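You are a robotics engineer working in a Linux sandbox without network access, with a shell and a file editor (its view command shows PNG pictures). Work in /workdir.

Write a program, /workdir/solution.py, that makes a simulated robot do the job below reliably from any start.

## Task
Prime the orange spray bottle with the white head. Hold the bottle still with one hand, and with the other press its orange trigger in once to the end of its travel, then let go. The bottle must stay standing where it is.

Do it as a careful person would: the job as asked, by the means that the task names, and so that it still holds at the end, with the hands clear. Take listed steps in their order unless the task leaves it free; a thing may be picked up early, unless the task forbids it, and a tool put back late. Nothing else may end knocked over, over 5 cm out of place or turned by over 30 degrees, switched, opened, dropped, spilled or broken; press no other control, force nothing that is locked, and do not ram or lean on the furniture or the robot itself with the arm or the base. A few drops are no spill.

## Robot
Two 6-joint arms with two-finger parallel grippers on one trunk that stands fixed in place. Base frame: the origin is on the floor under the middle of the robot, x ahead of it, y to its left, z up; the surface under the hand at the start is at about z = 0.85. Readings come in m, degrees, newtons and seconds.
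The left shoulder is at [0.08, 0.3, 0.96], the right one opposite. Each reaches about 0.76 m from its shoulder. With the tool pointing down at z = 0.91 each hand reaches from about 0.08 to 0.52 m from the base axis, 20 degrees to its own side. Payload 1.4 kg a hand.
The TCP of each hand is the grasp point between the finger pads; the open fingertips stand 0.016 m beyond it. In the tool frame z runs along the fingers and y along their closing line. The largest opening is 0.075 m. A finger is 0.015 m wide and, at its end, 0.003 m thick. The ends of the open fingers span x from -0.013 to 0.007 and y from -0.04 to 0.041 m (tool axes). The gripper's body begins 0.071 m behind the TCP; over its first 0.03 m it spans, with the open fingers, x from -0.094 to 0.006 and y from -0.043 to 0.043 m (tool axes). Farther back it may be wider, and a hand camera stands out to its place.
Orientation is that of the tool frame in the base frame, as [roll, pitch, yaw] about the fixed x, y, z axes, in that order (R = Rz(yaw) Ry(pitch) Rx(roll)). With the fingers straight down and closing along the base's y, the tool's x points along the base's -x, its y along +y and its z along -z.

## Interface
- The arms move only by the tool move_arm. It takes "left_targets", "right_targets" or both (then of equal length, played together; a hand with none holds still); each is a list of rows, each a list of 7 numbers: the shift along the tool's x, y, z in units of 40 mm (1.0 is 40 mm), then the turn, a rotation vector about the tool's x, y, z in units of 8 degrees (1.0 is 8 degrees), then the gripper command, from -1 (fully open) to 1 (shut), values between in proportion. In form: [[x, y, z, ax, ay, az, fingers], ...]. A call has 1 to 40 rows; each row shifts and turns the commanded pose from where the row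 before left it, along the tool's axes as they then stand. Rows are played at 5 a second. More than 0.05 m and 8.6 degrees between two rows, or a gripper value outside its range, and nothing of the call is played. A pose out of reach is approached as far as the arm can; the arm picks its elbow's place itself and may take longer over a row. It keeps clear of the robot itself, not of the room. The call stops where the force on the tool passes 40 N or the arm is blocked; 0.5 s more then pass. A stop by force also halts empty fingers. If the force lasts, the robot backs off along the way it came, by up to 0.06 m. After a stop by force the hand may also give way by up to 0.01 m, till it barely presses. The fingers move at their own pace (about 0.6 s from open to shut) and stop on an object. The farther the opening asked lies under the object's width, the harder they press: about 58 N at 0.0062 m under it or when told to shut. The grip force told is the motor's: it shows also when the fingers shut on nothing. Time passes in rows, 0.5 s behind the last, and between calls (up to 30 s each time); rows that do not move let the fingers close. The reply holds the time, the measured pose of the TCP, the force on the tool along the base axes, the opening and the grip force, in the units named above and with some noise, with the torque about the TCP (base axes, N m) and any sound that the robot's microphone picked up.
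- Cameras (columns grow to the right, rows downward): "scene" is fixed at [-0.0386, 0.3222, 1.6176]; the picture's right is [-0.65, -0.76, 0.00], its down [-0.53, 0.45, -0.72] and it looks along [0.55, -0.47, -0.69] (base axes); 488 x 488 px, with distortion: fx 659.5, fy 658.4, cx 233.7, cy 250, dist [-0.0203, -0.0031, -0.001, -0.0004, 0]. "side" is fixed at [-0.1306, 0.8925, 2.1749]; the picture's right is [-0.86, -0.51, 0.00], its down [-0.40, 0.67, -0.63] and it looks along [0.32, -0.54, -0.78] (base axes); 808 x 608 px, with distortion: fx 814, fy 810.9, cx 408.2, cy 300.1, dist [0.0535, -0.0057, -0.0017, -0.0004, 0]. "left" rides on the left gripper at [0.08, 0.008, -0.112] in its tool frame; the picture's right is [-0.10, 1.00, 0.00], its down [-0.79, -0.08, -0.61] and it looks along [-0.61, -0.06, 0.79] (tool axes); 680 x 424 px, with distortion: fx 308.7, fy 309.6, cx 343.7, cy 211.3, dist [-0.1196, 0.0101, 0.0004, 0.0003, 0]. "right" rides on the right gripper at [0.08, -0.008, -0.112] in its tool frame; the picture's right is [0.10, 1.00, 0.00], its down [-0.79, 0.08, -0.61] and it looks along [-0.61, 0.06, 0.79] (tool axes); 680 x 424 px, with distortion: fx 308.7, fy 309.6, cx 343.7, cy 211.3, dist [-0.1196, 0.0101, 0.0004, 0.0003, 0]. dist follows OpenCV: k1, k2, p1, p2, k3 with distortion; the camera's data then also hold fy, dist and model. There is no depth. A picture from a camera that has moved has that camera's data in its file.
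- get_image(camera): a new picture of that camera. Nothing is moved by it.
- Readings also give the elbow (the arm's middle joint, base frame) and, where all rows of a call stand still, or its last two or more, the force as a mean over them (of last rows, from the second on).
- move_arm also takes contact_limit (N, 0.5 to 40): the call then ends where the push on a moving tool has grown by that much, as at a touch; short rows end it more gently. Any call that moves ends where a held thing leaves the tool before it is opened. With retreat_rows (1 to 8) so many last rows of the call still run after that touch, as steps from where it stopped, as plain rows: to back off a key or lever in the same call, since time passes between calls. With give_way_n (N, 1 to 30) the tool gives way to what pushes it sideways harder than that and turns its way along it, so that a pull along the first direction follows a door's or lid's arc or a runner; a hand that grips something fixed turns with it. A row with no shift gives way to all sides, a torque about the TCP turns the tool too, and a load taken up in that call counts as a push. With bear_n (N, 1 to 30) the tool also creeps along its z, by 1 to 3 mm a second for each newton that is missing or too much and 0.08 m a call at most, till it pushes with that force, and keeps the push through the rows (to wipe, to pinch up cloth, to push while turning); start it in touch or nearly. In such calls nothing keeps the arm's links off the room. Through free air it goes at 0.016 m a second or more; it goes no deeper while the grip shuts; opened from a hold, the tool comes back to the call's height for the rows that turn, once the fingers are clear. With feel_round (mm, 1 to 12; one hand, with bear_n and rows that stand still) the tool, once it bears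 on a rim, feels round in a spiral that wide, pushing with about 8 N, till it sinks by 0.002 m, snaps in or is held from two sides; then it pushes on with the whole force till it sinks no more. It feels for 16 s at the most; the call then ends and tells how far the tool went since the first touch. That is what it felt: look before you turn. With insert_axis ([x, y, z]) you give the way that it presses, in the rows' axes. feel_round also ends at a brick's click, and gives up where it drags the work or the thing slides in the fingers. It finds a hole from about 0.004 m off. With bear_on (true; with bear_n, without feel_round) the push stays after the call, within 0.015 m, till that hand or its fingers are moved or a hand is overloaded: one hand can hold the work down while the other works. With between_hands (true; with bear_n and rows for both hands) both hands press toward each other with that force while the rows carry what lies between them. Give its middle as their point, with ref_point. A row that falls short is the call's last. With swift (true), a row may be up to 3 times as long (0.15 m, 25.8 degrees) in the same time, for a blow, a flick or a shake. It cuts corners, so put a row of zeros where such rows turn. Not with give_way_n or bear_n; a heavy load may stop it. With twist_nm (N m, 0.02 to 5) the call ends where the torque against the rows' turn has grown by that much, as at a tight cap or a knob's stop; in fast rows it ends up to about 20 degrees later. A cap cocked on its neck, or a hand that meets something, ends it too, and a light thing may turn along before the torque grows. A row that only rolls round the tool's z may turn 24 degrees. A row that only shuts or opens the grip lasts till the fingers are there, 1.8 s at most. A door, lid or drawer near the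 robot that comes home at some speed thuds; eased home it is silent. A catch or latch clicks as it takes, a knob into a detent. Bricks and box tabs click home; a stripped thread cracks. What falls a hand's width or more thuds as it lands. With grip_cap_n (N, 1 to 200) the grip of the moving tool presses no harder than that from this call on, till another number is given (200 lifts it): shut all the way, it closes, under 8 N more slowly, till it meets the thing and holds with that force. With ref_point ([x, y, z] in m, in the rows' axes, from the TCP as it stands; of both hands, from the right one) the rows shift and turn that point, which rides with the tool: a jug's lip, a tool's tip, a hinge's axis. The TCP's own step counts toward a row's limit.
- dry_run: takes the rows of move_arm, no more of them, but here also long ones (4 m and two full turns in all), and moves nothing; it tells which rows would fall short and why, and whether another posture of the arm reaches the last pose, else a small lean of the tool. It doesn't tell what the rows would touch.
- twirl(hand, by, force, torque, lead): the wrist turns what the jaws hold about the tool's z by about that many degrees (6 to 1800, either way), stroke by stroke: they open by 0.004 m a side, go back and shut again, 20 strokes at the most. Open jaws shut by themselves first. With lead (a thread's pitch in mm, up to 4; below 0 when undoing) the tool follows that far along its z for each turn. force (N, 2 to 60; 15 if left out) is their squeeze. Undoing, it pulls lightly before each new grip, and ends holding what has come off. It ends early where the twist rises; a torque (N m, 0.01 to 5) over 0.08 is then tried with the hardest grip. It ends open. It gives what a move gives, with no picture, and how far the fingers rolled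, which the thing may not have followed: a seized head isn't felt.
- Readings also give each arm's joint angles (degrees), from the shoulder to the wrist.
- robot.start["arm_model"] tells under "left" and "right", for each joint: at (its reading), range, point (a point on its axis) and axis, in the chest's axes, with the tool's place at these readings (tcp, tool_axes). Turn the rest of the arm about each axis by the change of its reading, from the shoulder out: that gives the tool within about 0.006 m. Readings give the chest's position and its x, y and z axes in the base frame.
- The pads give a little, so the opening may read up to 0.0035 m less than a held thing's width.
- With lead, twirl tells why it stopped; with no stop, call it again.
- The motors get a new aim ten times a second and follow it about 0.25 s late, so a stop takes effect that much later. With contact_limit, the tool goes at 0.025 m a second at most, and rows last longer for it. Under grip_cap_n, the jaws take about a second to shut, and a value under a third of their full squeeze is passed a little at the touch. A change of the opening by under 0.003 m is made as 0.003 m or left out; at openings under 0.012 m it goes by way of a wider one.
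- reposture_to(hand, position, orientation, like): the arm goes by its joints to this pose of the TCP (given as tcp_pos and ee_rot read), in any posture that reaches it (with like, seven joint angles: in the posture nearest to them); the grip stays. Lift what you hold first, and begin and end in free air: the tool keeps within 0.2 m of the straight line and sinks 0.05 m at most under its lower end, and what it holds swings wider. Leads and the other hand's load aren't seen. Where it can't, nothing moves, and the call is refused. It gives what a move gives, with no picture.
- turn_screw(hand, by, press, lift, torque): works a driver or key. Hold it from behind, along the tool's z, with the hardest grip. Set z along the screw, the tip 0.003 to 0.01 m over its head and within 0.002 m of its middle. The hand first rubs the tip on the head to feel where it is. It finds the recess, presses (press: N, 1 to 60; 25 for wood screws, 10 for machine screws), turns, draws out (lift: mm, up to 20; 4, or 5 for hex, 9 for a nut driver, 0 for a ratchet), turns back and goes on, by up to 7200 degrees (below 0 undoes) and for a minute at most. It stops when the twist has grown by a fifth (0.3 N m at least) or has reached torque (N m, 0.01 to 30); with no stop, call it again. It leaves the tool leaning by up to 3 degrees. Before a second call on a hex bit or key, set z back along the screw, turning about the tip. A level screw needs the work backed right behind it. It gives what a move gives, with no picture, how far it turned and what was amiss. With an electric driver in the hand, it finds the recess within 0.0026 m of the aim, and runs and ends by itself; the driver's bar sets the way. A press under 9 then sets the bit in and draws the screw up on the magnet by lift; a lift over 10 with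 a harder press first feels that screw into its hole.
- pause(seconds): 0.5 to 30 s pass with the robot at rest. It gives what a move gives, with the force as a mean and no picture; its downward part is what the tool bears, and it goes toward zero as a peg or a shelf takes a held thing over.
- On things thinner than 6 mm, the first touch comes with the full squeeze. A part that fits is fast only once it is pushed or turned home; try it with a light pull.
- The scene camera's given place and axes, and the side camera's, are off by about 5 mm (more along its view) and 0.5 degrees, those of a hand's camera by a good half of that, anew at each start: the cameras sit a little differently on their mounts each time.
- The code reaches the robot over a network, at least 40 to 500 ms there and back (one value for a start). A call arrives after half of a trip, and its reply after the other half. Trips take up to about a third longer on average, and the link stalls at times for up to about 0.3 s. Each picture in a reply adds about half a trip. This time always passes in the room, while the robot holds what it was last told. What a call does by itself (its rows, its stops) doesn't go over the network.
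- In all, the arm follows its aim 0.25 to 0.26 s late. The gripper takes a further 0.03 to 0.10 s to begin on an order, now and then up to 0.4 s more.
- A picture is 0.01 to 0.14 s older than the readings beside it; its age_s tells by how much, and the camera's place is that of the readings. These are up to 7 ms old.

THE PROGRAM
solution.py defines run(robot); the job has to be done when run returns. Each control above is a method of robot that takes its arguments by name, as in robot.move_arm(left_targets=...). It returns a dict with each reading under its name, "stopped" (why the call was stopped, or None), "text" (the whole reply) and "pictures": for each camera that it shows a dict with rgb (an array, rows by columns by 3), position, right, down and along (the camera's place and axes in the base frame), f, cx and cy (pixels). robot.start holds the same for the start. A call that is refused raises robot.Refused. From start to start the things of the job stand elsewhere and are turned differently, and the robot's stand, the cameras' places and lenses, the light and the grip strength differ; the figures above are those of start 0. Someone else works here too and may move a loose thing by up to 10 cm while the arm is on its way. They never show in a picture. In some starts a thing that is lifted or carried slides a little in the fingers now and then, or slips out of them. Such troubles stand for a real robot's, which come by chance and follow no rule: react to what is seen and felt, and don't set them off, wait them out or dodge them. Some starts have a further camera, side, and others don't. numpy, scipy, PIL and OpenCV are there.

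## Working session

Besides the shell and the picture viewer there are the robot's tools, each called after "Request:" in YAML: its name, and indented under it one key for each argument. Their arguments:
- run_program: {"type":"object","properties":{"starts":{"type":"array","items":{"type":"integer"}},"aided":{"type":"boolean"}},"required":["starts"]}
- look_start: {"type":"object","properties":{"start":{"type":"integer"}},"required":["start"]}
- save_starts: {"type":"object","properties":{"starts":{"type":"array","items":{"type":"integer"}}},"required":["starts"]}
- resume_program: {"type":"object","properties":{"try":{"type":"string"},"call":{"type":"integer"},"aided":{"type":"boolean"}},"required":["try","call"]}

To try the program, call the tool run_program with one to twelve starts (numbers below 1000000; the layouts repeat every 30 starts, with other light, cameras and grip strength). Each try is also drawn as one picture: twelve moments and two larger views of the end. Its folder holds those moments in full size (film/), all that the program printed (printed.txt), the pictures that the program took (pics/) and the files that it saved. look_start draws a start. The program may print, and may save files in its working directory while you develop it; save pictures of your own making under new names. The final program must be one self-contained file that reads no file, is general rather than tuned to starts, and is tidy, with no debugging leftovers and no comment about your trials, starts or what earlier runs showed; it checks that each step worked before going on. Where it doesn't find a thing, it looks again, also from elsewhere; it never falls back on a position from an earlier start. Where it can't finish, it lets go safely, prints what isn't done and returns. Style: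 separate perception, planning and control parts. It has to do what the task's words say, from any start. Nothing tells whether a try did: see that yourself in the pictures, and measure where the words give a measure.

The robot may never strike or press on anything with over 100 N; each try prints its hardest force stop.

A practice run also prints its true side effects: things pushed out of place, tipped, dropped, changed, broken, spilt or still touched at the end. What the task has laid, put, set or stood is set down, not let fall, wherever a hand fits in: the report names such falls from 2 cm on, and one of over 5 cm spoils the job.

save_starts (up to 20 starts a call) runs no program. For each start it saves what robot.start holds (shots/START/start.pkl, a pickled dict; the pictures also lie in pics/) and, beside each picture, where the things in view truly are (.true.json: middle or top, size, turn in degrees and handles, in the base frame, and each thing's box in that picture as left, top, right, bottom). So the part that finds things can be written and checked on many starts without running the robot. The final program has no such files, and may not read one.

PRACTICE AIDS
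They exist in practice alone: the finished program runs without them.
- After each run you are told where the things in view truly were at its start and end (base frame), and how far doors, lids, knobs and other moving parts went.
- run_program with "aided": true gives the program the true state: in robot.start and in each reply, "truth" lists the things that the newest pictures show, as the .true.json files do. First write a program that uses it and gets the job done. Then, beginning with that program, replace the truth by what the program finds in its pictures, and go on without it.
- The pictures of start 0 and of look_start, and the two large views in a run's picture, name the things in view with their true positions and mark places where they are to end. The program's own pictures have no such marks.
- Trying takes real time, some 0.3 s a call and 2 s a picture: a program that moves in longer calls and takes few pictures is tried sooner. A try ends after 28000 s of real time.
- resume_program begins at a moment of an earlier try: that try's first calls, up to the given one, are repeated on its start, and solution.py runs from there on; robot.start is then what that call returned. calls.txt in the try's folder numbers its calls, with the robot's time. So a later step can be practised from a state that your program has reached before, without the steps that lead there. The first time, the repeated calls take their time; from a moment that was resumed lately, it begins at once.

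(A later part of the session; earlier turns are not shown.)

```bash
cd /workdir/dev; cat p5_plan.py; cat lib.py
```

```text
# ---------------------------------------------------------------------------- planning

class Arm:
    """Kinematics and rough bulk of one arm: a turning base, three pitch joints, wrist yaw and roll."""

    JOINTS = [0, 1, 3, 4, 5, 6]
    LINK_RADIUS, HAND_RADIUS = 0.045, 0.004
    HAND_POINTS = scattered(hand_tree(OPEN).data, 100)

    def __init__(self, start, hand):
        model = start["arm_model"][hand]
        chest = pose(np.array(start["chest axes"]).T, start["chest position"])
        at = np.array(model["at"])[self.JOINTS]
        base, shoulder, elbow, bend, on_yaw, on_roll = carry(chest, np.array(model["point"])[self.JOINTS])
        axes = np.array(model["axis"])[self.JOINTS] @ chest[:3, :3].T
        tool = chest @ pose(np.array(model["tool_axes"]).T, model["tcp"])
        wrist = on_roll + axes[5] * (axes[5] @ (on_yaw - on_roll))
        self.limits = np.array(model["range"])[self.JOINTS]
        self.base = np.r_[base[:2], shoulder[2]]
        self.offset = np.linalg.norm(shoulder - self.base)
        self.lengths = np.linalg.norm([elbow - shoulder, bend - elbow, wrist - bend], axis=1)
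        self.wrist = carry(inverse(tool), wrist[None])[0] * [1, 0, 1]
        self.signs, self.zero = np.ones(6), np.zeros(6)
        self.signs[[0, 4, 5]] = np.sign([axes[0, 2], axes[4] @ np.cross(wrist - bend, axes[3]), axes[5] @ tool[:3, 2]])
        self.zero = at - self.joints(tool)[0]

    def joints(self, tools):
        """Joint angles for tool poses, and the degrees that remain to the nearest limit of each pose."""
        axes = tools[..., :3, :3]
        x, z = axes[..., 0], axes[..., 2]
        wrist = tools[..., :3, 3] + axes @ self.wrist - self.base
        swing = np.arctan2(wrist[..., 1], wrist[..., 0])
        out = np.stack([np.cos(swing), np.sin(swing), 0 * swing], -1)
        lean = np.arctan2((z * out).sum(-1), z[..., 2]) % (2 * np.pi)
        yaw = np.arcsin((z * np.cross(UP, out)).sum(-1).clip(-1, 1))
        upper, fore, last = self.lengths
        far = np.hypot(wrist[..., 0], wrist[..., 1]) - self.offset - last * np.sin(lean)
        high = wrist[..., 2] - last * np.cos(lean)
        span = np.hypot(far, high)
        elbow = np.arccos(((span ** 2 - upper ** 2 - fore ** 2) / (2 * upper * fore)).clip(-1, 1))
        shoulder = np.arctan2(far, high) - np.arctan2(fore * np.sin(elbow), upper + fore * np.cos(elbow))
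        unrolled = out * np.cos(lean)[..., None] - UP * np.sin(lean)[..., None]
        roll = np.arctan2((np.cross(unrolled, x) * z).sum(-1), (unrolled * x).sum(-1))
        q = np.degrees(np.stack([swing, shoulder, elbow, lean - shoulder - elbow, yaw, roll], -1))
        q = q * self.signs + self.zero
        room = np.minimum(q - self.limits[:, 0], self.limits[:, 1] - q).min(-1)
        return q, np.minimum(room, (upper + fore - span) / (2 * MM))

    def posture(self, q):
        """Tool poses for joint angles, with the chain of shoulder, elbow, bend, wrist and wrist motor."""
        swing, shoulder, elbow, bend, yaw, roll = np.moveaxis(np.radians((q - self.zero) * self.signs)[..., None], -2, 0)
        out = np.concatenate([np.cos(swing), np.sin(swing), 0 * swing], -1)
        chain = [self.base + self.offset * out]
        for length, lean in zip(self.lengths, np.cumsum([shoulder, elbow, bend], 0)):
            link = out * np.sin(lean) + UP * np.cos(lean)
            chain.append(chain[-1] + length * link)
        unrolled = out * np.cos(lean) - UP * np.sin(lean)
        z = link * np.cos(yaw) + np.cross(UP, out) * np.sin(yaw)
        x = unrolled * np.cos(roll) + np.cross(z, unrolled) * np.sin(roll)
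        axes = np.stack([x, np.cross(z, x), z], -1)
        return pose(axes, chain[-1] - axes @ self.wrist), chain + [chain[-1] - 0.055 * unrolled]

    def spheres(self, q):
        """Centres and radii of spheres that cover the arm and its open hand."""
        tools, (shoulder, elbow, bend, wrist, motor) = self.posture(q)
        links = [shoulder + (elbow - shoulder) * s for s in (0.5, 0.75)]
        links += [elbow + (bend - elbow) * s for s in np.linspace(0, 1, 6)] + [wrist, motor]
        centres = np.concatenate([np.stack(links, -2), carry(tools, self.HAND_POINTS)], -2)
        return centres, np.r_[[self.LINK_RADIUS] * len(links), [self.HAND_RADIUS] * len(self.HAND_POINTS)]

    def clearances(self, q, bottle, other):
        """Room left to the bottle, the bench, the robot's own bulk, the other arm's spheres and the joints' ends."""
        centres, radii = self.spheres(q)
        to_bottle = np.full(centres.shape[:-1], FAR)
        if bottle is not None:
            to_bottle = COARSE_BOTTLE.query(carry(inverse(bottle), centres), distance_upper_bound=FAR)[0]
        to_other = np.min([cKDTree(other[0][other[1] == radius]).query(centres, distance_upper_bound=FAR)[0] - radius
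                           for radius in np.unique(other[1])], 0)
        hand = centres[..., -len(self.HAND_POINTS) - 2:, :]
        to_stand = np.maximum(hand[..., 0] - self.base[0] - 0.09, hand[..., 2] - self.base[2] - 0.05)
        to_upper_arm = np.linalg.norm(hand[..., None, :] - centres[..., None, :3, :], axis=-1).min(-1) - 0.06
        to_ends = np.minimum(q - self.limits[:, 0], self.limits[:, 1] - q) * 4 * MM
        rooms = (to_bottle - radii, centres[..., 2] - radii - BENCH_Z, np.minimum(to_stand, to_upper_arm),
                 to_other - radii, to_ends)
        return np.stack([room.min(-1) for room in rooms], -1).clip(max=FAR - 2 * self.LINK_RADIUS)


FAR = 0.27
WANTED_ROOM = np.array([0.035, 0.04, 0.01, 0.04, 0.012])    # in the order of Arm.clearances
ROOM_SCALES = np.array([0.03, 0.035, 0.015, 0.03, 0.015])


def danger(clearances):
    return np.exp((WANTED_ROOM - clearances) / ROOM_SCALES).sum(-1)


def risk(margin, scale):
    """A cost that is 1 at no margin, fades with more and bars less."""
    return np.where(margin < 0, np.inf, np.exp(-np.maximum(margin, 0) / scale))


@dataclass(eq=False)
class Grasp:
    tool: np.ndarray    # the tool's pose in the bottle's frame
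    lead_in: float      # length of the straight way in, along the fingers
    cost: float
    drag: np.ndarray    # how the bottle gives way when the fingers shut

    @property
    def ready(self):
        return self.tool @ shift(z=-self.lead_in)

    @property
    def settled(self):
        return inverse(self.drag) @ self.tool


def beyond_finger(points):
    """How far points (x, z in tool axes) lie outside the outline of a finger's face."""
    (tip, tip_back, *_), (waist, waist_back, *_) = FINGER_CUTS[0], FINGER_CUTS[3]
    slope = unit(np.array([waist - tip, tip_back - waist_back]))
    x, z = points[..., 0] / MM, points[..., 1] / MM
    return MM * np.maximum(np.maximum(z - tip, x - FINGER_EDGE), slope[0] * (x - tip_back) + slope[1] * (z - tip))


def squeeze_grasp(axes):
    """Place a hand of this orientation with one finger before the trigger and one behind the collar."""
    def seen(parts, low=0.0, high=1.0):
        points = np.vstack([part.points for part in parts])
        return (points[(points[:, 2] > low) & (points[:, 2] < high)] - NECK) @ axes

    ahead = np.sign(axes[0, 1])
    axes = axes * [1, ahead, 1]
    neck = seen([BOTTLE["body"], BOTTLE["collar"]], 0.146)
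    rest, pressed = (seen([trigger_shape(angle)], 0.0, 0.178) for angle in (0.0, TRIGGER_TRAVEL))
    back, front = neck[:, 1].min(), rest[:, 1].max()
    bearings = [neck[neck[:, 1] < back + 3.5 * MM], rest[rest[:, 1] > front - 3.5 * MM], pressed]
    others = np.vstack([seen([BOTTLE["head"], BOTTLE["nozzle"]]), seen([BOTTLE["body"]], 0.09, 0.135)])
    others = others[(others[:, 1] < back + 4 * MM) | (others[:, 1] > pressed[:, 1].max() - 6 * MM)]
    shifts = np.array(list(product(np.arange(-30, 31, 2), np.arange(-24, 17, 2)))) * MM

    def outside(points):
        return beyond_finger(thinned(points[:, ::2], 2 * MM) - shifts[:, None]).min(1)

    margins = np.array([outside(others)] + [-outside(points) for points in bearings])
    best = np.exp(-margins / (2 * MM)).sum(0).argmin()
    place = NECK + axes @ [shifts[best, 0], (back + front) / 2, shifts[best, 1]]
    tool = pose(axes * [1, ahead, 1], place)
    skew = np.degrees(np.arccos(axes[0, 1]))
    cost = (risk(margins[:, best].min() - 1.5 * MM, 1.5 * MM) + risk((OPEN - front + back) / 2 - 3 * MM, MM)
            + risk(lowest(tool) - 0.025, 0.008) + 0.3 * (skew / 35) ** 4)
    return Grasp(tool, 0.045, float(cost), pose())


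def lowest(tool):
    return carry(tool, Arm.HAND_POINTS)[:, 2].min()


def hold_grasp(axes, spot, skew):
    """Put the fingertips on a spot of the head's flanks; coming askew reaches farther but turns the bottle."""
    drag = nudged(pose(), spot * MM, np.r_[0, 0, 0, skew * UP])
    tool = drag @ pose(axes, spot * MM) @ shift(z=-8 * MM)
    collar = carry(inverse(tool), BOTTLE["collar"].points)
    gaps = hand_tree(OPEN).query(carry(inverse(tool), COARSE_BOTTLE.data), distance_upper_bound=0.03)[0]
    spare = min(gaps.min(), beyond_finger(collar[:, ::2]).min())
    cost = risk(spare - 5 * MM, 3 * MM) + 0.3 * (skew / 8) ** 2 + 0.1 * ((spot[0] - 7) / 29) ** 6
    return Grasp(tool, 0.02, float(cost), drag)


@lru_cache(None)
def grasp_choices():
    """All workable ways to squeeze and to hold, whatever the arms can reach."""
    leans = [(pitch, 0) for pitch in (-14, -7, 0, 7, 14)] + [(pitch, 180) for pitch in range(0, 51, 10)]
    squeezes = [squeeze_grasp(tool_axes(side * heading, pitch, roll + tilt))
                for side, heading, (pitch, roll), tilt in product((1, -1), range(74, 137, 6), leans, (-12, 0, 12))]
    spots = np.array([(-22, 0, 205), (-14, 0, 207), (2, 0, 207), (16, 0, 209), (28, 0, 212), (36, 0, 214)])
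    slants = [(pitch, 0) for pitch in range(-10, 191, 10)]
    slants += product((-10, 0, 10, 170, 180, 190), (-17, -12, -6, 6, 12, 17))
    holds = [hold_grasp(tool_axes(0, pitch, roll), spot, skew)
             for (pitch, skew), roll, spot in product(slants, (0, 180), spots)]
    return [[grasp for grasp in grasps if np.isfinite(grasp.cost)] for grasps in (squeezes, holds)]


def resemblance(tools, failed):
    """The cost of tool poses being turned like poses that did not work."""
    return sum(0.3 * risk(np.linalg.norm(turn_of(tools[:, :3, :3] @ tool[:3, :3].T), axis=1), 12) for tool in failed)


def grasp_costs(arm, bottle, grasps, failed):
    """Each grasp's own cost, plus that of the arm's reach and of its likeness to grasps that failed."""
    ways = np.array([[grasp.tool, grasp.ready] for grasp in grasps])
    reach = risk(arm.joints(bottle @ ways)[1].min(1), 4.0)
    return np.array([grasp.cost for grasp in grasps]) + reach + resemblance(ways[:, 0], failed)


def crowding(squeeze, hold):
    """The cost of the gap between the open squeezing hand and the shut holding hand."""
    points = carry(inverse(squeeze.tool) @ hold.settled, hand_tree(HEAD_WIDTH).data)
    gap = hand_tree(OPEN).query(points[np.linalg.norm(points, axis=1) < 0.17], distance_upper_bound=0.04)[0].min()
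    return float(risk(gap - 6 * MM, 4 * MM))


@dataclass
class Plan:
    squeezer: str
    holder: str
    squeeze: Grasp
    hold: Grasp

    def cost(self, arms, bottles, failed):
        parts = ((self.squeezer, self.squeeze), (self.holder, self.hold))
        alone = sum(grasp_costs(arms[name], bottles[name], [grasp], failed)[0] for name, grasp in parts)
        return alone + crowding(self.squeeze, self.hold)

    def arms_keep_apart(self, arms, bottles):
        spheres = [arms[name].spheres(arms[name].joints(bottles[self.squeezer] @ grasp.tool)[0])
                   for name, grasp in ((self.squeezer, self.squeeze), (self.holder, self.hold))]
        (first, first_radii), (second, second_radii) = spheres
        gaps = np.linalg.norm(first[:, None] - second, axis=-1) - first_radii[:, None] - second_radii
        return gaps[np.maximum(first_radii[:, None], second_radii) > Arm.HAND_RADIUS].min() > 0.03


def plan_grasps(arms, bottles, failed=()):
    """The safest pairing of a squeeze by one arm and a hold by the other, or None."""
    squeezes, holds = grasp_choices()
    costs = np.array([grasp_costs(arms[a], bottles[a], squeezes, failed)[:, None]
                      + grasp_costs(arms[b], bottles[b], holds, failed) for a, b in (HANDS, HANDS[::-1])])
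    best, bound = None, np.inf
    for index in np.argsort(costs, axis=None)[:4000]:
        side, i, j = np.unravel_index(index, costs.shape)
        if costs[side, i, j] >= bound - 0.005:
            break
        plan = Plan(HANDS[side], HANDS[1 - side], squeezes[i], holds[j])
        cost = costs[side, i, j] + crowding(plan.squeeze, plan.hold)
        if cost < bound and plan.arms_keep_apart(arms, bottles):
            best, bound = plan, cost
    return best


def out_of_sight(tool):
    """How far the bottle's upper half sticks out of the picture, which ends along the fingers' direction."""
    return max(0, carry(inverse(tool), np.outer((0.1, 0.225), UP))[:, 0].max() - 0.06)


def plan_way(arm, bottle, grasp, other, failed):
    """Poses in the bottle's frame that lead from a safe lookout to a grasp's straight way in, or None."""
    ways, costs = [], []
    for swing, nod, back, lift in product(range(-40, 41, 10), range(-30, 31, 10),
                                          (0.1, 0.13, 0.16), (-0.05, -0.025, 0, 0.03)):
        axes = turn([0, 0, swing]) @ grasp.tool[:3, :3] @ turn([0, nod, 0])
        lookout = pose(axes, grasp.tool[:3, 3] + lift * UP) @ shift(z=-back)
        ways.append([blend(lookout, grasp.ready, share) for share in (0, 0.4, 0.75, 1)])
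        costs.append(0.5 * (swing ** 2 + nod ** 2) / 30 ** 2 + 4 * abs(lift) + (out_of_sight(lookout) / 0.06) ** 2)
    ways = np.array(ways)
    q, room = arm.joints(bottle @ ways)
    costs = np.array(costs) + 3 * risk(room.min(1), 4.0) + 6 * resemblance(ways[:, 0], failed)
    usable = np.flatnonzero(np.isfinite(costs))
    if not len(usable):
        return None
    clearances = arm.clearances(q[usable], bottle, other)
    costs = costs[usable] + danger(clearances[:, 0]) + 0.2 * danger(clearances[:, 1:3]).sum(1)
    return list(ways[usable[costs.argmin()]])


def perch(arm, outward, pitch, far, high):
    """Joint angles that hold the hand so far from and high over its shoulder, turned outward by some degrees."""
    heading = np.sign(arm.base[1]) * outward
    return arm.joints(pose(tool_axes(heading, pitch, 0), arm.base + turn(heading * UP) @ [far, 0, high]))[0]


def plan_rest(arm, bottle, other, spread_out):
    """Joint angles that fold the arm up, turned outward by at least so much, out of the bottle's way."""
    turns = spread_out + np.array([0, 10, 20, 30])
    q = np.array([perch(arm, outward, 45, 0.31, 0.13) for outward in turns])
    return q[(danger(arm.clearances(q, bottle, other)) + 0.005 * turns).argmin()]


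def plan_transit(arm, start, goal, bottle, other):
    """A smooth path of joint angles that bows away from all that is near, or None if none keeps clear."""
    def basis(count):
        share = (1 - np.cos(np.linspace(0, np.pi, count))) / 2
        return start + np.outer(share, goal - start), np.sin(np.pi * np.outer(share, orders)) / orders

    def cost(sizes):
        path = straight + bows @ sizes.reshape(-1, 6)
        values = danger(arm.clearances(path[:, None] + np.eye(7, 6, -1), bottle, other))
        total = values[:, 0].mean() + (sizes ** 2).sum() / 100 ** 2
        slopes = (bows.T @ (values[:, 1:] - values[:, :1])).ravel() / len(path) + 2 * sizes / 100 ** 2
        return np.log(total), slopes / total

    orders = np.arange(1, 5)
    straight, bows = basis(26)
    ends = arm.clearances(np.array([start, goal]), bottle, other)
    needed = np.minimum(WANTED_ROOM, ends.min(0) - 4 * MM)
    seeds = np.random.default_rng(0).normal(0, 25, (60, len(orders), 6)) / orders[:, None]
    seeds = seeds[np.argsort(danger(arm.clearances(straight + bows @ seeds, bottle, other)).mean(1))[:4]]
    for seed in [0 * seeds[0], *seeds]:
        sizes = minimize(cost, seed.ravel(), jac=True, method="L-BFGS-B", options={"maxfun": 30, "maxls": 5}).x
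        fine, fine_bows = basis(200)
        path = fine + fine_bows @ sizes.reshape(-1, 6)
        if (arm.clearances(path, bottle, other) >= needed).all():
            return path
    return None
import pickle, json, time, sys, glob, os
D=os.path.dirname(os.path.abspath(__file__))
for f in sorted(glob.glob(D+'/p[0-9]_*.py')): exec(compile(open(f).read(),f,'exec'))
from cam import hstack, vstack
from PIL import Image, ImageDraw
def truthB(t):
    R=turn([0,0,t['yaw']+180]); return pose(R,np.r_[t['centre'][:2],.85]-R[:,0]*.0095)
def start(i): return pickle.load(open(f'{D}/../shots/{i}/start.pkl','rb'))
def truth(i): return truthB([t for t in json.load(open(f'{D}/../shots/{i}/pics/000_scene.true.json'))['things'] if t['name'].endswith('degreaser bottle')][0])
def toolof(s,h): return pose(Rotation.from_euler('xyz',s[h+'_ee_rot'],degrees=True).as_matrix(),s[h+'_tcp_pos'])
def overlay(rgb,view,B,parts=None,size=420,flip=False,text='',aspect=.7):
    X,N,L=view.outline(parts or list(BOTTLE.values()),B,3.); x=view.project(X)
    if len(x)<3: x=np.array([[0,0],view.size])
    c=(x.min(0)+x.max(0))/2; hh=((x.max(0)-x.min(0))/[aspect,1]).max()*.55; o=np.round(c-[hh*aspect,hh]); W,H=int(hh*2*aspect),int(hh*2); s=size/H
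    im=Image.fromarray(rgb).crop((o[0],o[1],o[0]+W,o[1]+H)).resize((int(size*aspect),size),Image.BICUBIC); d=ImageDraw.Draw(im)
    for u,v in (x-o+.5)*s: d.rectangle([u-.5,v-.5,u+.5,v+.5],fill=(0,255,255))
    if flip: im=im.rotate(180)
    d=ImageDraw.Draw(im); d.rectangle([0,0,6*len(text),11],fill=0); d.text((1,0),text,fill=(255,255,0))
    return im
def sheet(ims,n,name='m1.png'): vstack([hstack(ims[i:i+n]) for i in range(0,len(ims),n)]).save(D+'/'+name)
def desc(T):
    z=T[:3,2]; hd=np.degrees(np.arctan2(z[1],z[0])); p=-np.degrees(np.arcsin(z[2])); r=turn_of(tool_axes(hd,p,0).T@T[:3,:3])[2]
    return 'hd%4.0f p%3.0f r%4.0f at %s'%(hd,p,r,(T[:3,3]*1e3).round())
def run_views(path):
    """[(hand, picture, View, prior Belief, seen_from, tool, belief or None, truth)] of a recorded run"""
    L=pickle.load(open(path if path.endswith('pkl') else f'{D}/../runs/{path}/log.pkl','rb')); out=[]
    for i,l in enumerate(L):
        if l[0]=='view':
            p=dict(L[i-1][2]); p['rgb']=cv2.imdecode(p['rgb'],1); nb=L[i+1] if i+1<len(L) and L[i+1][0]=='belief' else None
            out.append(dict(hand=l[1],pic=p,hands=l[2],err=l[3],prior=Belief(*l[4]),seen_from=l[5],tool=l[6],belief=nb and Belief(nb[2],nb[3]),truth=L[i-1][3],n=len(out)))
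    return out
def mk(v): return View(v['pic'],v['err'],v['hands'])
def full(v,B=None,k=1.3,parts=None,crop=(140,0,540,330),text=''):
    view=mk(v); B=B if B is not None else (v['belief'] or v['prior']).frame
    im=Image.fromarray((255*(v['pic']['rgb']/255)**.8).astype(np.uint8)).crop(crop); im=im.resize((int(im.width*k),int(im.height*k)),Image.BICUBIC); d=ImageDraw.Draw(im)
    X,N,L=view.outline(parts or bottle_parts(),B,3.)
    if len(X):
        a,o,w=view.find_edges(X,N,L,2)
        for (u,w_),g in zip((view.project(X)-crop[:2]+.5)*k,(w>.3)&(abs(o)<1.2)): d.rectangle([u-.5,w_-.5,u+.5,w_+.5],fill=(0,255,255) if g else (255,0,255))
    im=im.rotate(180); d=ImageDraw.Draw(im); t='%d %s %s'%(v['n'],v['hand'],text); d.rectangle([0,0,6*len(t),11],fill=0); d.text((1,0),t,fill=(255,255,0))
    return im
```

```bash
cd /workdir/dev; cat p2_shapes.py p3_models.py p4_see.py
```

```text
# ------------------------------------------------------------------------------ shapes

ORANGE, WHITE, DARK = range(3)


def subdivide(grid, axis, step, closed=False):
    """Insert grid lines along one axis until neighbours lie within a step of each other."""
    grid = np.moveaxis(grid, axis, 0)
    ends = np.roll(grid, -1, 0) if closed else grid[1:]
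    lines = []
    for a, b in zip(grid, ends):
        count = max(1, int(np.ceil(np.linalg.norm(b - a, axis=-1).max() / step)))
        lines += [a + (b - a) * i / count for i in range(count)]
    return np.moveaxis(np.array(lines if closed else lines + [grid[-1]]), 0, axis)


class Part:
    """A closed surface lofted through rings of corners (mm)."""

    def __init__(self, colour, rings, breaks=(), step=4.0):
        """breaks: the rings at which the part divides into nearly convex pieces."""
        rings = np.array(rings, float)
        self.colour = colour
        bounds = [0, *breaks, len(rings) - 1]
        self.pieces = [np.unique(ConvexHull(rings[a:b + 1].reshape(-1, 3) * MM).equations.round(6), axis=0)
                       for a, b in zip(bounds, bounds[1:])]
        caps = [np.broadcast_to(ring.mean(0), (1,) + ring.shape) for ring in rings[[0, -1]]]
        grid = np.concatenate([caps[0], rings, caps[1]])
        grid = subdivide(subdivide(grid, 0, step), 1, step, closed=True) * MM
        beside = np.roll(grid, -1, 1)
        faces = np.cross(beside[1:] - grid[:-1], grid[1:] - beside[:-1])
        centres = (grid[1:] + grid[:-1] + beside[1:] + beside[:-1]) / 4
        faces = unit(faces * np.sign((faces * centres).sum()))
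        self.skin, self.normals = centres.reshape(-1, 3), faces.reshape(-1, 3)

        def both(lengthwise, around):
            return np.vstack([lengthwise.reshape(-1, 3), around.reshape(-1, 3)])

        self.edges = both((grid[1:] + grid[:-1]) / 2, ((grid + beside) / 2)[1:-1])
        self.edge_faces = both(faces, faces[1:]), both(np.roll(faces, 1, 1), faces[:-1])
        self.points = thinned(grid.reshape(-1, 3), 0.6 * step * MM)

    def outline(self, eye):
        """Edge points on the silhouette as seen from an eye, with their outward normals."""
        first, second = self.edge_faces
        a, b = ((first * (self.edges - eye)).sum(1), (second * (self.edges - eye)).sum(1))
        on = a * b < 0
        return self.edges[on], unit(abs(b[on, None]) * first[on] + abs(a[on, None]) * second[on])

    def hides(self, points, eye, swell):
        """Which points lie behind or inside this part, grown by swell, as seen from an eye."""
        hidden = np.zeros(len(points), bool)
        for planes in self.pieces:
            outside = planes[:, :3] @ eye + planes[:, 3] - np.reshape(swell, (-1, 1))
            rate = (points - eye) @ planes[:, :3].T + 1e-12
            crossing = -outside / rate
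            enter = np.where(rate < 0, crossing, 0).max(1)
            hidden |= enter < np.where(rate > 0, crossing, 1).min(1).clip(max=1)
        return hidden


def thinned(points, cell):
    return points[np.unique(np.round(points / cell), axis=0, return_index=True)[1]]


def scattered(points, count):
    """So many of the points as far from each other as can be, the outermost first."""
    chosen, gaps = [], np.linalg.norm(points - points.mean(0), axis=1) + 1
    for _ in range(count):
        chosen.append(points[gaps.argmax()])
        gaps = np.minimum(gaps, np.linalg.norm(points - chosen[-1], axis=1))
    return np.array(chosen)


def oval(z, long, short=None, squareness=2.0, corners=32):
    angle = np.arange(corners) * 2 * np.pi / corners
    c, s = np.cos(angle), np.sin(angle)
    reach = (abs(c) ** squareness + abs(s) ** squareness) ** (-1 / squareness)
    return np.c_[long * reach * c, (short or long) * reach * s, np.full(corners, z)]


def slice_across(x, low, high, half, bevel):
    """An upright bevelled rectangle at x."""
    side = [(half - bevel, low), (half, low + bevel), (half, high - bevel), (half - bevel, high)]
    return [(x, y, z) for y, z in side + [(-y, z) for y, z in side[::-1]]]


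def rectangle(z, xs, ys):
    return [(xs[0], ys[0], z), (xs[1], ys[0], z), (xs[1], ys[1], z), (xs[0], ys[1], z)]


# The bottle's frame: origin in the middle of its foot, x toward the nozzle, z up.
TRIGGER_PIVOT = np.array([35.5, 0.0, 203.0])
TRIGGER_TRAVEL = 20.0
HEAD_WIDTH = 0.024
NECK = np.array([0.0, 0.0, 0.17])


@lru_cache(None)
def trigger_shape(angle):
    rings = np.array([rectangle(z, xs, (-6.8, 6.8)) for z, xs in
                      ((200.2, (31.8, 41.2)), (175, (40, 47.4)), (155, (39, 44.3)))])
    return Part(ORANGE, (rings - TRIGGER_PIVOT) @ turn([0, angle, 0]).T + TRIGGER_PIVOT, (1,), step=3.0)


BOTTLE = {
    "body": Part(ORANGE, [oval(*ring) for ring in (
        (0, 37.5, 23.2, 2.8), (4, 40, 26, 2.8), (70, 40.8, 26, 2.8), (80, 40, 25.2, 2.8), (90, 36.8, 23.2, 2.65),
        (100, 31.8, 20.6, 2.5), (115, 24.3, 18.6, 2.4), (125, 19.5, 17.6), (135, 14.4), (145, 13.6), (165, 13.6))],
        (6, 7, 8)),
    "collar": Part(ORANGE, [oval(162.7, 16.5), oval(180.8, 16.5)], step=3.0),
    "stem": Part(ORANGE, [oval(179, 11), oval(195, 11)], step=3.0),
    "head": Part(WHITE, [slice_across(*cut) for cut in (
        (-39.2, 184.5, 187.7, 11.5, 1), (-35, 180.7, 204, 12.1, 2.1), (-31, 182.3, 215, 12.1, 2.1),
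        (-26, 185.2, 219.6, 12.1, 2.1), (-18, 191, 222.1, 12.1, 2.1), (12, 193.5, 223.7, 12.1, 2.1),
        (43, 203, 225, 12.1, 2.1), (44.4, 204.4, 223.5, 10.6, 1))], (4,), step=3.0),
    "nozzle": Part(ORANGE, [slice_across(x, 206.3, 222, 7.7, 1) for x in (44, 59)], step=3.0),
    "trigger": trigger_shape(0.0),
}
BOTTLE_POINTS = np.vstack([part.points for part in BOTTLE.values()])
COARSE_BOTTLE = cKDTree(thinned(BOTTLE_POINTS, 0.008))


def neck_of(bottle):
    return carry(bottle, NECK[None])[0]


def bottle_parts(angle=0.0):
    return list({**BOTTLE, "trigger": trigger_shape(angle)}.values())


# The hand, in its tool frame. A finger is a wedge with one straight edge, on the camera's side.
OPEN = 0.075
FINGER_CUTS = (  # z, x of the slanted back, y of the inner and the outer face from the pad
    (16, -4.5, 0.1, 2.9), (8, -13, 0.1, 4.2), (-12, -30, 1, 8.1), (-35, -54, 3.3, 18), (-55, -92, 3, 25), (-68, -94, 3, 25))
FINGER_EDGE = 6
PALM = [
    Part(DARK, [rectangle(z, (-94, 6), (-43, 43)) for z in (-63, -101)], step=6.0),
    Part(DARK, [oval(z, 29, corners=12) + [-44, 0, 0] for z in (-101, -190)], step=8.0),
    Part(DARK, [rectangle(z, (-20, 80), (-14, 14)) for z in (-115, -135)], step=8.0),
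]
CAMERA_CASE = Part(DARK, [rectangle(z, (72, 102), (-20, 20)) for z in (-106, -138)], step=8.0)


@lru_cache(None)
def finger_shapes(opening, cuts=FINGER_CUTS, step=4.0):
    half = opening / MM / 2
    return [Part(DARK, [rectangle(z, (back, FINGER_EDGE), (side * (half + inner), side * (half + outer)))
                        for z, back, inner, outer in cuts], range(2, len(cuts) - 1), step) for side in (1, -1)]


@lru_cache(None)
def hand_tree(opening):
    return cKDTree(np.vstack([part.points for part in finger_shapes(opening) + PALM + [CAMERA_CASE]]))


# -------------------------------------------------------------------------- perception

def ramp(values, none, full):
    return np.clip((values - none) / (full - none), 0, 1)


class View:
    """A picture with its camera and with the hands that may stand in its way."""

    def __init__(self, picture, mount_error=None, hands=()):
        """hands: for each its tool pose, its opening and how far it may be from there."""
        self.camera = camera_pose(picture) @ (np.eye(4) if mount_error is None else mount_error)
        self.eye = self.camera[:3, 3]
        self.focal = np.array([picture["f"], picture.get("fy", picture["f"])])
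        self.centre = np.array([picture["cx"], picture["cy"]])
        self.distortion = picture.get("dist", np.zeros(5))
        self.size = np.array(picture["rgb"].shape[1::-1])
        self.hands = hands
        red, green, blue = cv2.split(cv2.GaussianBlur(picture["rgb"].astype(np.float32), (0, 0), 0.6) + 12)
        light, warmth = (red + green + blue) / 3, np.log(red / blue)
        self.tones = np.dstack([light, 1.8 * (red - green), 1.2 * (green - blue)])
        white = ramp(warmth, 0.65, 0.35) * ramp(light, 70, 115)
        self.colours = np.dstack([ramp(warmth, 0.9, 1.35), white, ramp(light, 130, 80)])

    def project(self, points):
        local = (points - self.eye) @ self.camera[:3, :3]
        x, y = (np.clip(local[..., i] / np.maximum(local[..., 2], MM), -1.7, 1.7) for i in (0, 1))
        k1, k2, p1, p2, k3 = self.distortion
        r2 = x * x + y * y
        gain = 1 + r2 * (k1 + r2 * (k2 + r2 * k3)) + 2 * p1 * y + 2 * p2 * x
        return np.stack([x * gain + p2 * r2, y * gain + p1 * r2], -1) * self.focal + self.centre

    def pixels_per_mm(self, point):
        return self.focal[0] * MM / np.linalg.norm(point - self.eye)

    def outline(self, parts, frame, spacing):
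        """Silhouette points of a thing that are in sight, a few pixels apart, with their normals and colours."""
        eye = carry(inverse(frame), self.eye[None])[0]
        found = [part.outline(eye) for part in parts]
        points, normals = (np.vstack(column) for column in zip(*found))
        owner = np.repeat(np.arange(len(parts)), [len(edge) for edge, _ in found])
        pixels = self.project(carry(frame, points))
        keep = np.unique(np.c_[owner, np.round(pixels / spacing)], axis=0, return_index=True)[1]
        keep = keep[((pixels[keep] > 4) & (pixels[keep] < self.size - 5)).all(1)]
        for number, part in enumerate(parts):
            keep = keep[~part.hides(points[keep], eye, np.where(owner[keep] == number, -0.8, 0.4) * MM)]
        for tool, opening, doubt in self.hands:
            to_tool = inverse(tool) @ frame
            for part in finger_shapes(round(opening, 3)) + PALM[:1]:
                keep = keep[~part.hides(carry(to_tool, points[keep]), carry(to_tool, eye[None])[0], doubt)]
        colours = np.array([part.colour for part in parts])[owner[keep]]
        return carry(frame, points[keep]), normals[keep] @ frame[:3, :3].T, colours

    def camouflaged(self, parts, frame, points, normals, colours):
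        """Which outline points have a part of their own colour behind them."""
        to_frame = inverse(frame)
        behind = carry(to_frame, self.eye + 2 * (points + 2 * MM * normals - self.eye))
        eye = carry(to_frame, self.eye[None])[0]
        return np.any([(colours == part.colour) & part.hides(behind, eye, 0) for part in parts], 0)

    def find_edges(self, points, normals, colours, reach):
        """For each outline point: its normal in the picture, the pixels to the best edge along it, its weight."""
        pixels = self.project(points)
        across = unit(self.project(points + 0.1 * MM * normals) - pixels)
        steps = np.arange(-reach - 2.5, reach + 2.6, 0.5)
        lines = pixels[:, None] + across[:, None] * steps[:, None]
        along = (across[:, ::-1] * [1, -1])[:, None]
        tones = np.mean([sample(self.tones, lines + a * along) for a in (-1.5, 0, 1.5)], 0)
        contrast = np.linalg.norm(tones[:, 7:-3] - tones[:, 3:-7], axis=-1) / (tones[..., :1].mean(1) + 30)
        before, peak, after = contrast[:, :-2], contrast[:, 1:-1], contrast[:, 2:]
        offsets = steps[6:-6] + np.clip(0.25 * (before - after) / (before - 2 * peak + after - 1e-9), -0.25, 0.25)
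        inside = sample(self.colours, lines[:, 1:-11])[np.arange(len(points)), :, colours]
        merit = (peak >= np.maximum(before, after)) * peak * (0.3 + 0.7 * inside) * np.exp(-0.5 * (offsets / reach) ** 2)
        best = np.arange(len(points)), merit.argmax(1)
        return across, offsets[best], ramp(peak[best], 0.03, 0.15) * (merit[best] > 0)


def camera_pose(picture):
    axes = np.array([picture[name] for name in ("right", "down", "along")]).T
    return pose(Rotation.from_matrix(axes).as_matrix(), picture["position"])


def sample(image, pixels):
    return cv2.remap(image, pixels.astype(np.float32), None, cv2.INTER_LINEAR)


def nudged(frame, pivot, change):
    """A frame shifted (mm) and turned (degrees) about a point of its own, along the base axes."""
    centre = carry(frame, pivot[None])[0]
    return pose(turn(change[3:]), centre + change[:3] * MM) @ pose(place=-centre) @ frame


def spread(*deviations):
    """The covariance of a nudge."""
    return np.diag(np.square(deviations, dtype=float))


HAND_DOUBT = spread(12, 12, 12, 4, 4, 7)    # of a pose as a hand's readings would put it


@dataclass
class Belief:
    frame: np.ndarray
    doubt: np.ndarray       # covariance of a nudge of the frame
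    support: float = 0.0    # share of the outline that lies on edges in the picture

    def loosened(self, mm, degrees):
        return Belief(self.frame, self.doubt + spread(*[mm] * 3, *[degrees] * 3))


def fit(view, parts, pivot, prior, reaches, change=np.zeros(6)):
    """Draw a thing's outline onto the picture's edges, searching so many pixels far in each round."""
    stiffness = firmness = np.linalg.inv(prior.doubt)
    for reach in reaches:
        frame = nudged(prior.frame, pivot, change)
        points, normals, colours = view.outline(parts, frame, 3.0)
        if len(points) < 30:
            return Belief(prior.frame, prior.doubt)
        slack = np.clip(0.6 * view.pixels_per_mm(points.mean(0)), 1, 1.5)
        across, offsets, weights = view.find_edges(points, normals, colours, reach * slack)
        pixels = view.project(points)
        slopes = np.array([((view.project(points + step) - pixels) * across).sum(1) for step in np.eye(3) * MM]).T
        slopes = np.c_[slopes, np.radians(np.cross(points - carry(frame, pivot[None]), slopes) / MM)]
        step = np.zeros(6)
        for _ in range(6):
            trust = weights / (1 + ((offsets - slopes @ step) / (reach * slack / 3)) ** 2) / 2.0 ** 2
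            firmness = stiffness + slopes.T * trust @ slopes
            step = np.linalg.solve(firmness, slopes.T * trust @ offsets - stiffness @ change)
        change = change + step
    expected = np.where(view.camouflaged(parts, frame, points, normals, colours), 0.2, 1)
    support = np.average(weights * (abs(offsets - slopes @ step) < slack), weights=expected)
    return Belief(nudged(prior.frame, pivot, change), np.linalg.inv(firmness), support)


def likeness(view, bottle, shifts):
    """For each shift of the bottle, how much more the inside of its outline has its colours than the outside."""
    scale = view.pixels_per_mm(neck_of(bottle))
    points, normals, colours = view.outline(bottle_parts(), bottle, 5 * scale)
    if len(points) < 30:
        return np.zeros(len(shifts))
    inside, outside = (sample(view.colours, view.project(points + side * 3 * MM * normals + shifts[:, None]))
                       [:, np.arange(len(points)), colours] for side in (-1, 1))
    weights = ramp(points[:, 2] - bottle[2, 3], -0.05, 0.16)
    return (inside - 0.8 * outside) @ weights / weights.sum()


def head_spots(view, count=6):
    """Places on the bench over which something small and white stands above something orange."""
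    xs, ys = np.arange(0.3, 0.8, 0.005), np.arange(-0.45, 0.45, 0.005)
    feet = grid(xs, ys, [BENCH_Z]).reshape(len(xs), len(ys), 3)
    scale = view.pixels_per_mm(feet.mean((0, 1)) + NECK)
    white = cv2.GaussianBlur(view.colours[..., WHITE], (0, 0), 3 * scale)
    disc = cv2.getStructuringElement(cv2.MORPH_ELLIPSE, (int(60 * scale) | 1,) * 2)
    small = cv2.morphologyEx(white, cv2.MORPH_TOPHAT, disc)
    orange = np.mean([sample(view.colours[..., ORANGE].copy(), view.project(feet + z * UP))
                      for z in np.arange(0.09, 0.17, 0.01)], 0)
    score = cv2.GaussianBlur(sample(small, view.project(feet + 0.21 * UP)) * (0.2 + orange), (0, 0), 1.5)
    peaks = (score == cv2.dilate(score, np.ones((9, 9)))) & (score > 0.05)
    return feet[peaks][np.argsort(-score[peaks])[:count]]


def search(view, guesses, shifts, doubt, reaches, tries):
    """The best fit of the bottle among some guesses at its pose, each shifted about; None if it isn't there."""
    scores = [likeness(view, guess, shifts) for guess in guesses]
    found = []
    for i in np.argsort([-score.max() for score in scores])[:tries]:
        start = Belief(pose(place=shifts[scores[i].argmax()]) @ guesses[i], doubt)
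        found.append(fit(view, bottle_parts(), NECK, start, reaches))
    found = [belief for belief in found if convincing(view, belief)]
    return max(found, key=lambda belief: belief.support, default=None)


def convincing(view, belief):
    return belief.support > 0.5 and belief.support + likeness(view, belief.frame, np.zeros((1, 3)))[0] > 1.1


def search_bench(view, doubt=spread(8, 8, 0.5, 0.5, 0.5, 10)):
    """Seek the bottle all over the bench in a picture from high up."""
    guesses = [pose(turn([0, 0, heading]), foot) for foot, heading in product(head_spots(view), range(0, 360, 12))]
    shifts = grid(*[range(-24, 25, 4)] * 2, [0]) * MM
    return search(view, guesses, shifts, doubt, (4, 3, 2, 2), 3)


def search_near(view, guess):
    """Seek the bottle around a guess in a picture from a hand, whose own place is known only roughly."""
    sight = unit(neck_of(guess) - view.eye)
    across = unit(np.cross(sight, view.camera[:3, 1]))
    shifts = grid(*[range(-45, 46, 3)] * 2) * MM @ [across, np.cross(sight, across)]
    guesses = [nudged(guess, NECK, np.r_[depth * sight, 0, 0, heading])
               for depth, heading in product(range(-30, 31, 15), (-8, 0, 8))]
    return search(view, guesses, shifts, HAND_DOUBT, (10, 6, 4, 3, 2, 2), 10)


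def track(view, prior):
    """Follow the bottle from where it was last seen; None if it has gone from there."""
    belief = fit(view, bottle_parts(), NECK, prior, (10, 6, 4, 2, 2))
    if belief.support < 0.7:
        belief = max(belief, search_near(view, prior.frame) or belief, key=lambda found: found.support)
    strayed = np.linalg.norm(neck_of(belief.frame) - neck_of(prior.frame))
    return belief if belief.support > 0.55 and strayed < 0.02 else None


def trigger_angle(view, prior):
    """How far the trigger is seen to be pressed in; None if it can't be made out."""
    rigid = [part for name, part in BOTTLE.items() if name != "trigger"]
    bottle = fit(view, rigid, NECK, prior, (10, 6, 4, 2, 2)).frame
    angles = np.arange(0.0, TRIGGER_TRAVEL + 1)
    scores = np.zeros(len(angles))
    for i, angle in enumerate(angles):
        points, normals, colours = view.outline(bottle_parts(angle), bottle, 2.0)
        local = carry(inverse(bottle), points)
        blade = (local[:, 0] > 0.019) & (local[:, 2] > 0.145) & (local[:, 2] < 0.18)
        if blade.sum() >= 10:
            _, offsets, weights = view.find_edges(points[blade], normals[blade], colours[blade], 4)
            scores[i] = np.mean(weights / (1 + (offsets / 1.5) ** 2))
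    return angles[scores.argmax()] if scores.max() > 0.5 else None


def mount_error(picture, tool, opening):
    """How a hand camera truly sits against its given place, from where it sees its own fingers."""
    view = View(picture)
    pivot = carry(inverse(tool), view.eye[None])[0]
    tips = finger_shapes(round(opening, 3), FINGER_CUTS[:4], 2.0)
    seen = fit(view, tips, pivot, Belief(tool, spread(3, 3, 3, 0.3, 0.3, 0.3)), (16, 12, 8, 4, 2, 2))
    return inverse(view.camera) @ tool @ inverse(seen.frame) @ view.camera if seen.support > 0.55 else None
```

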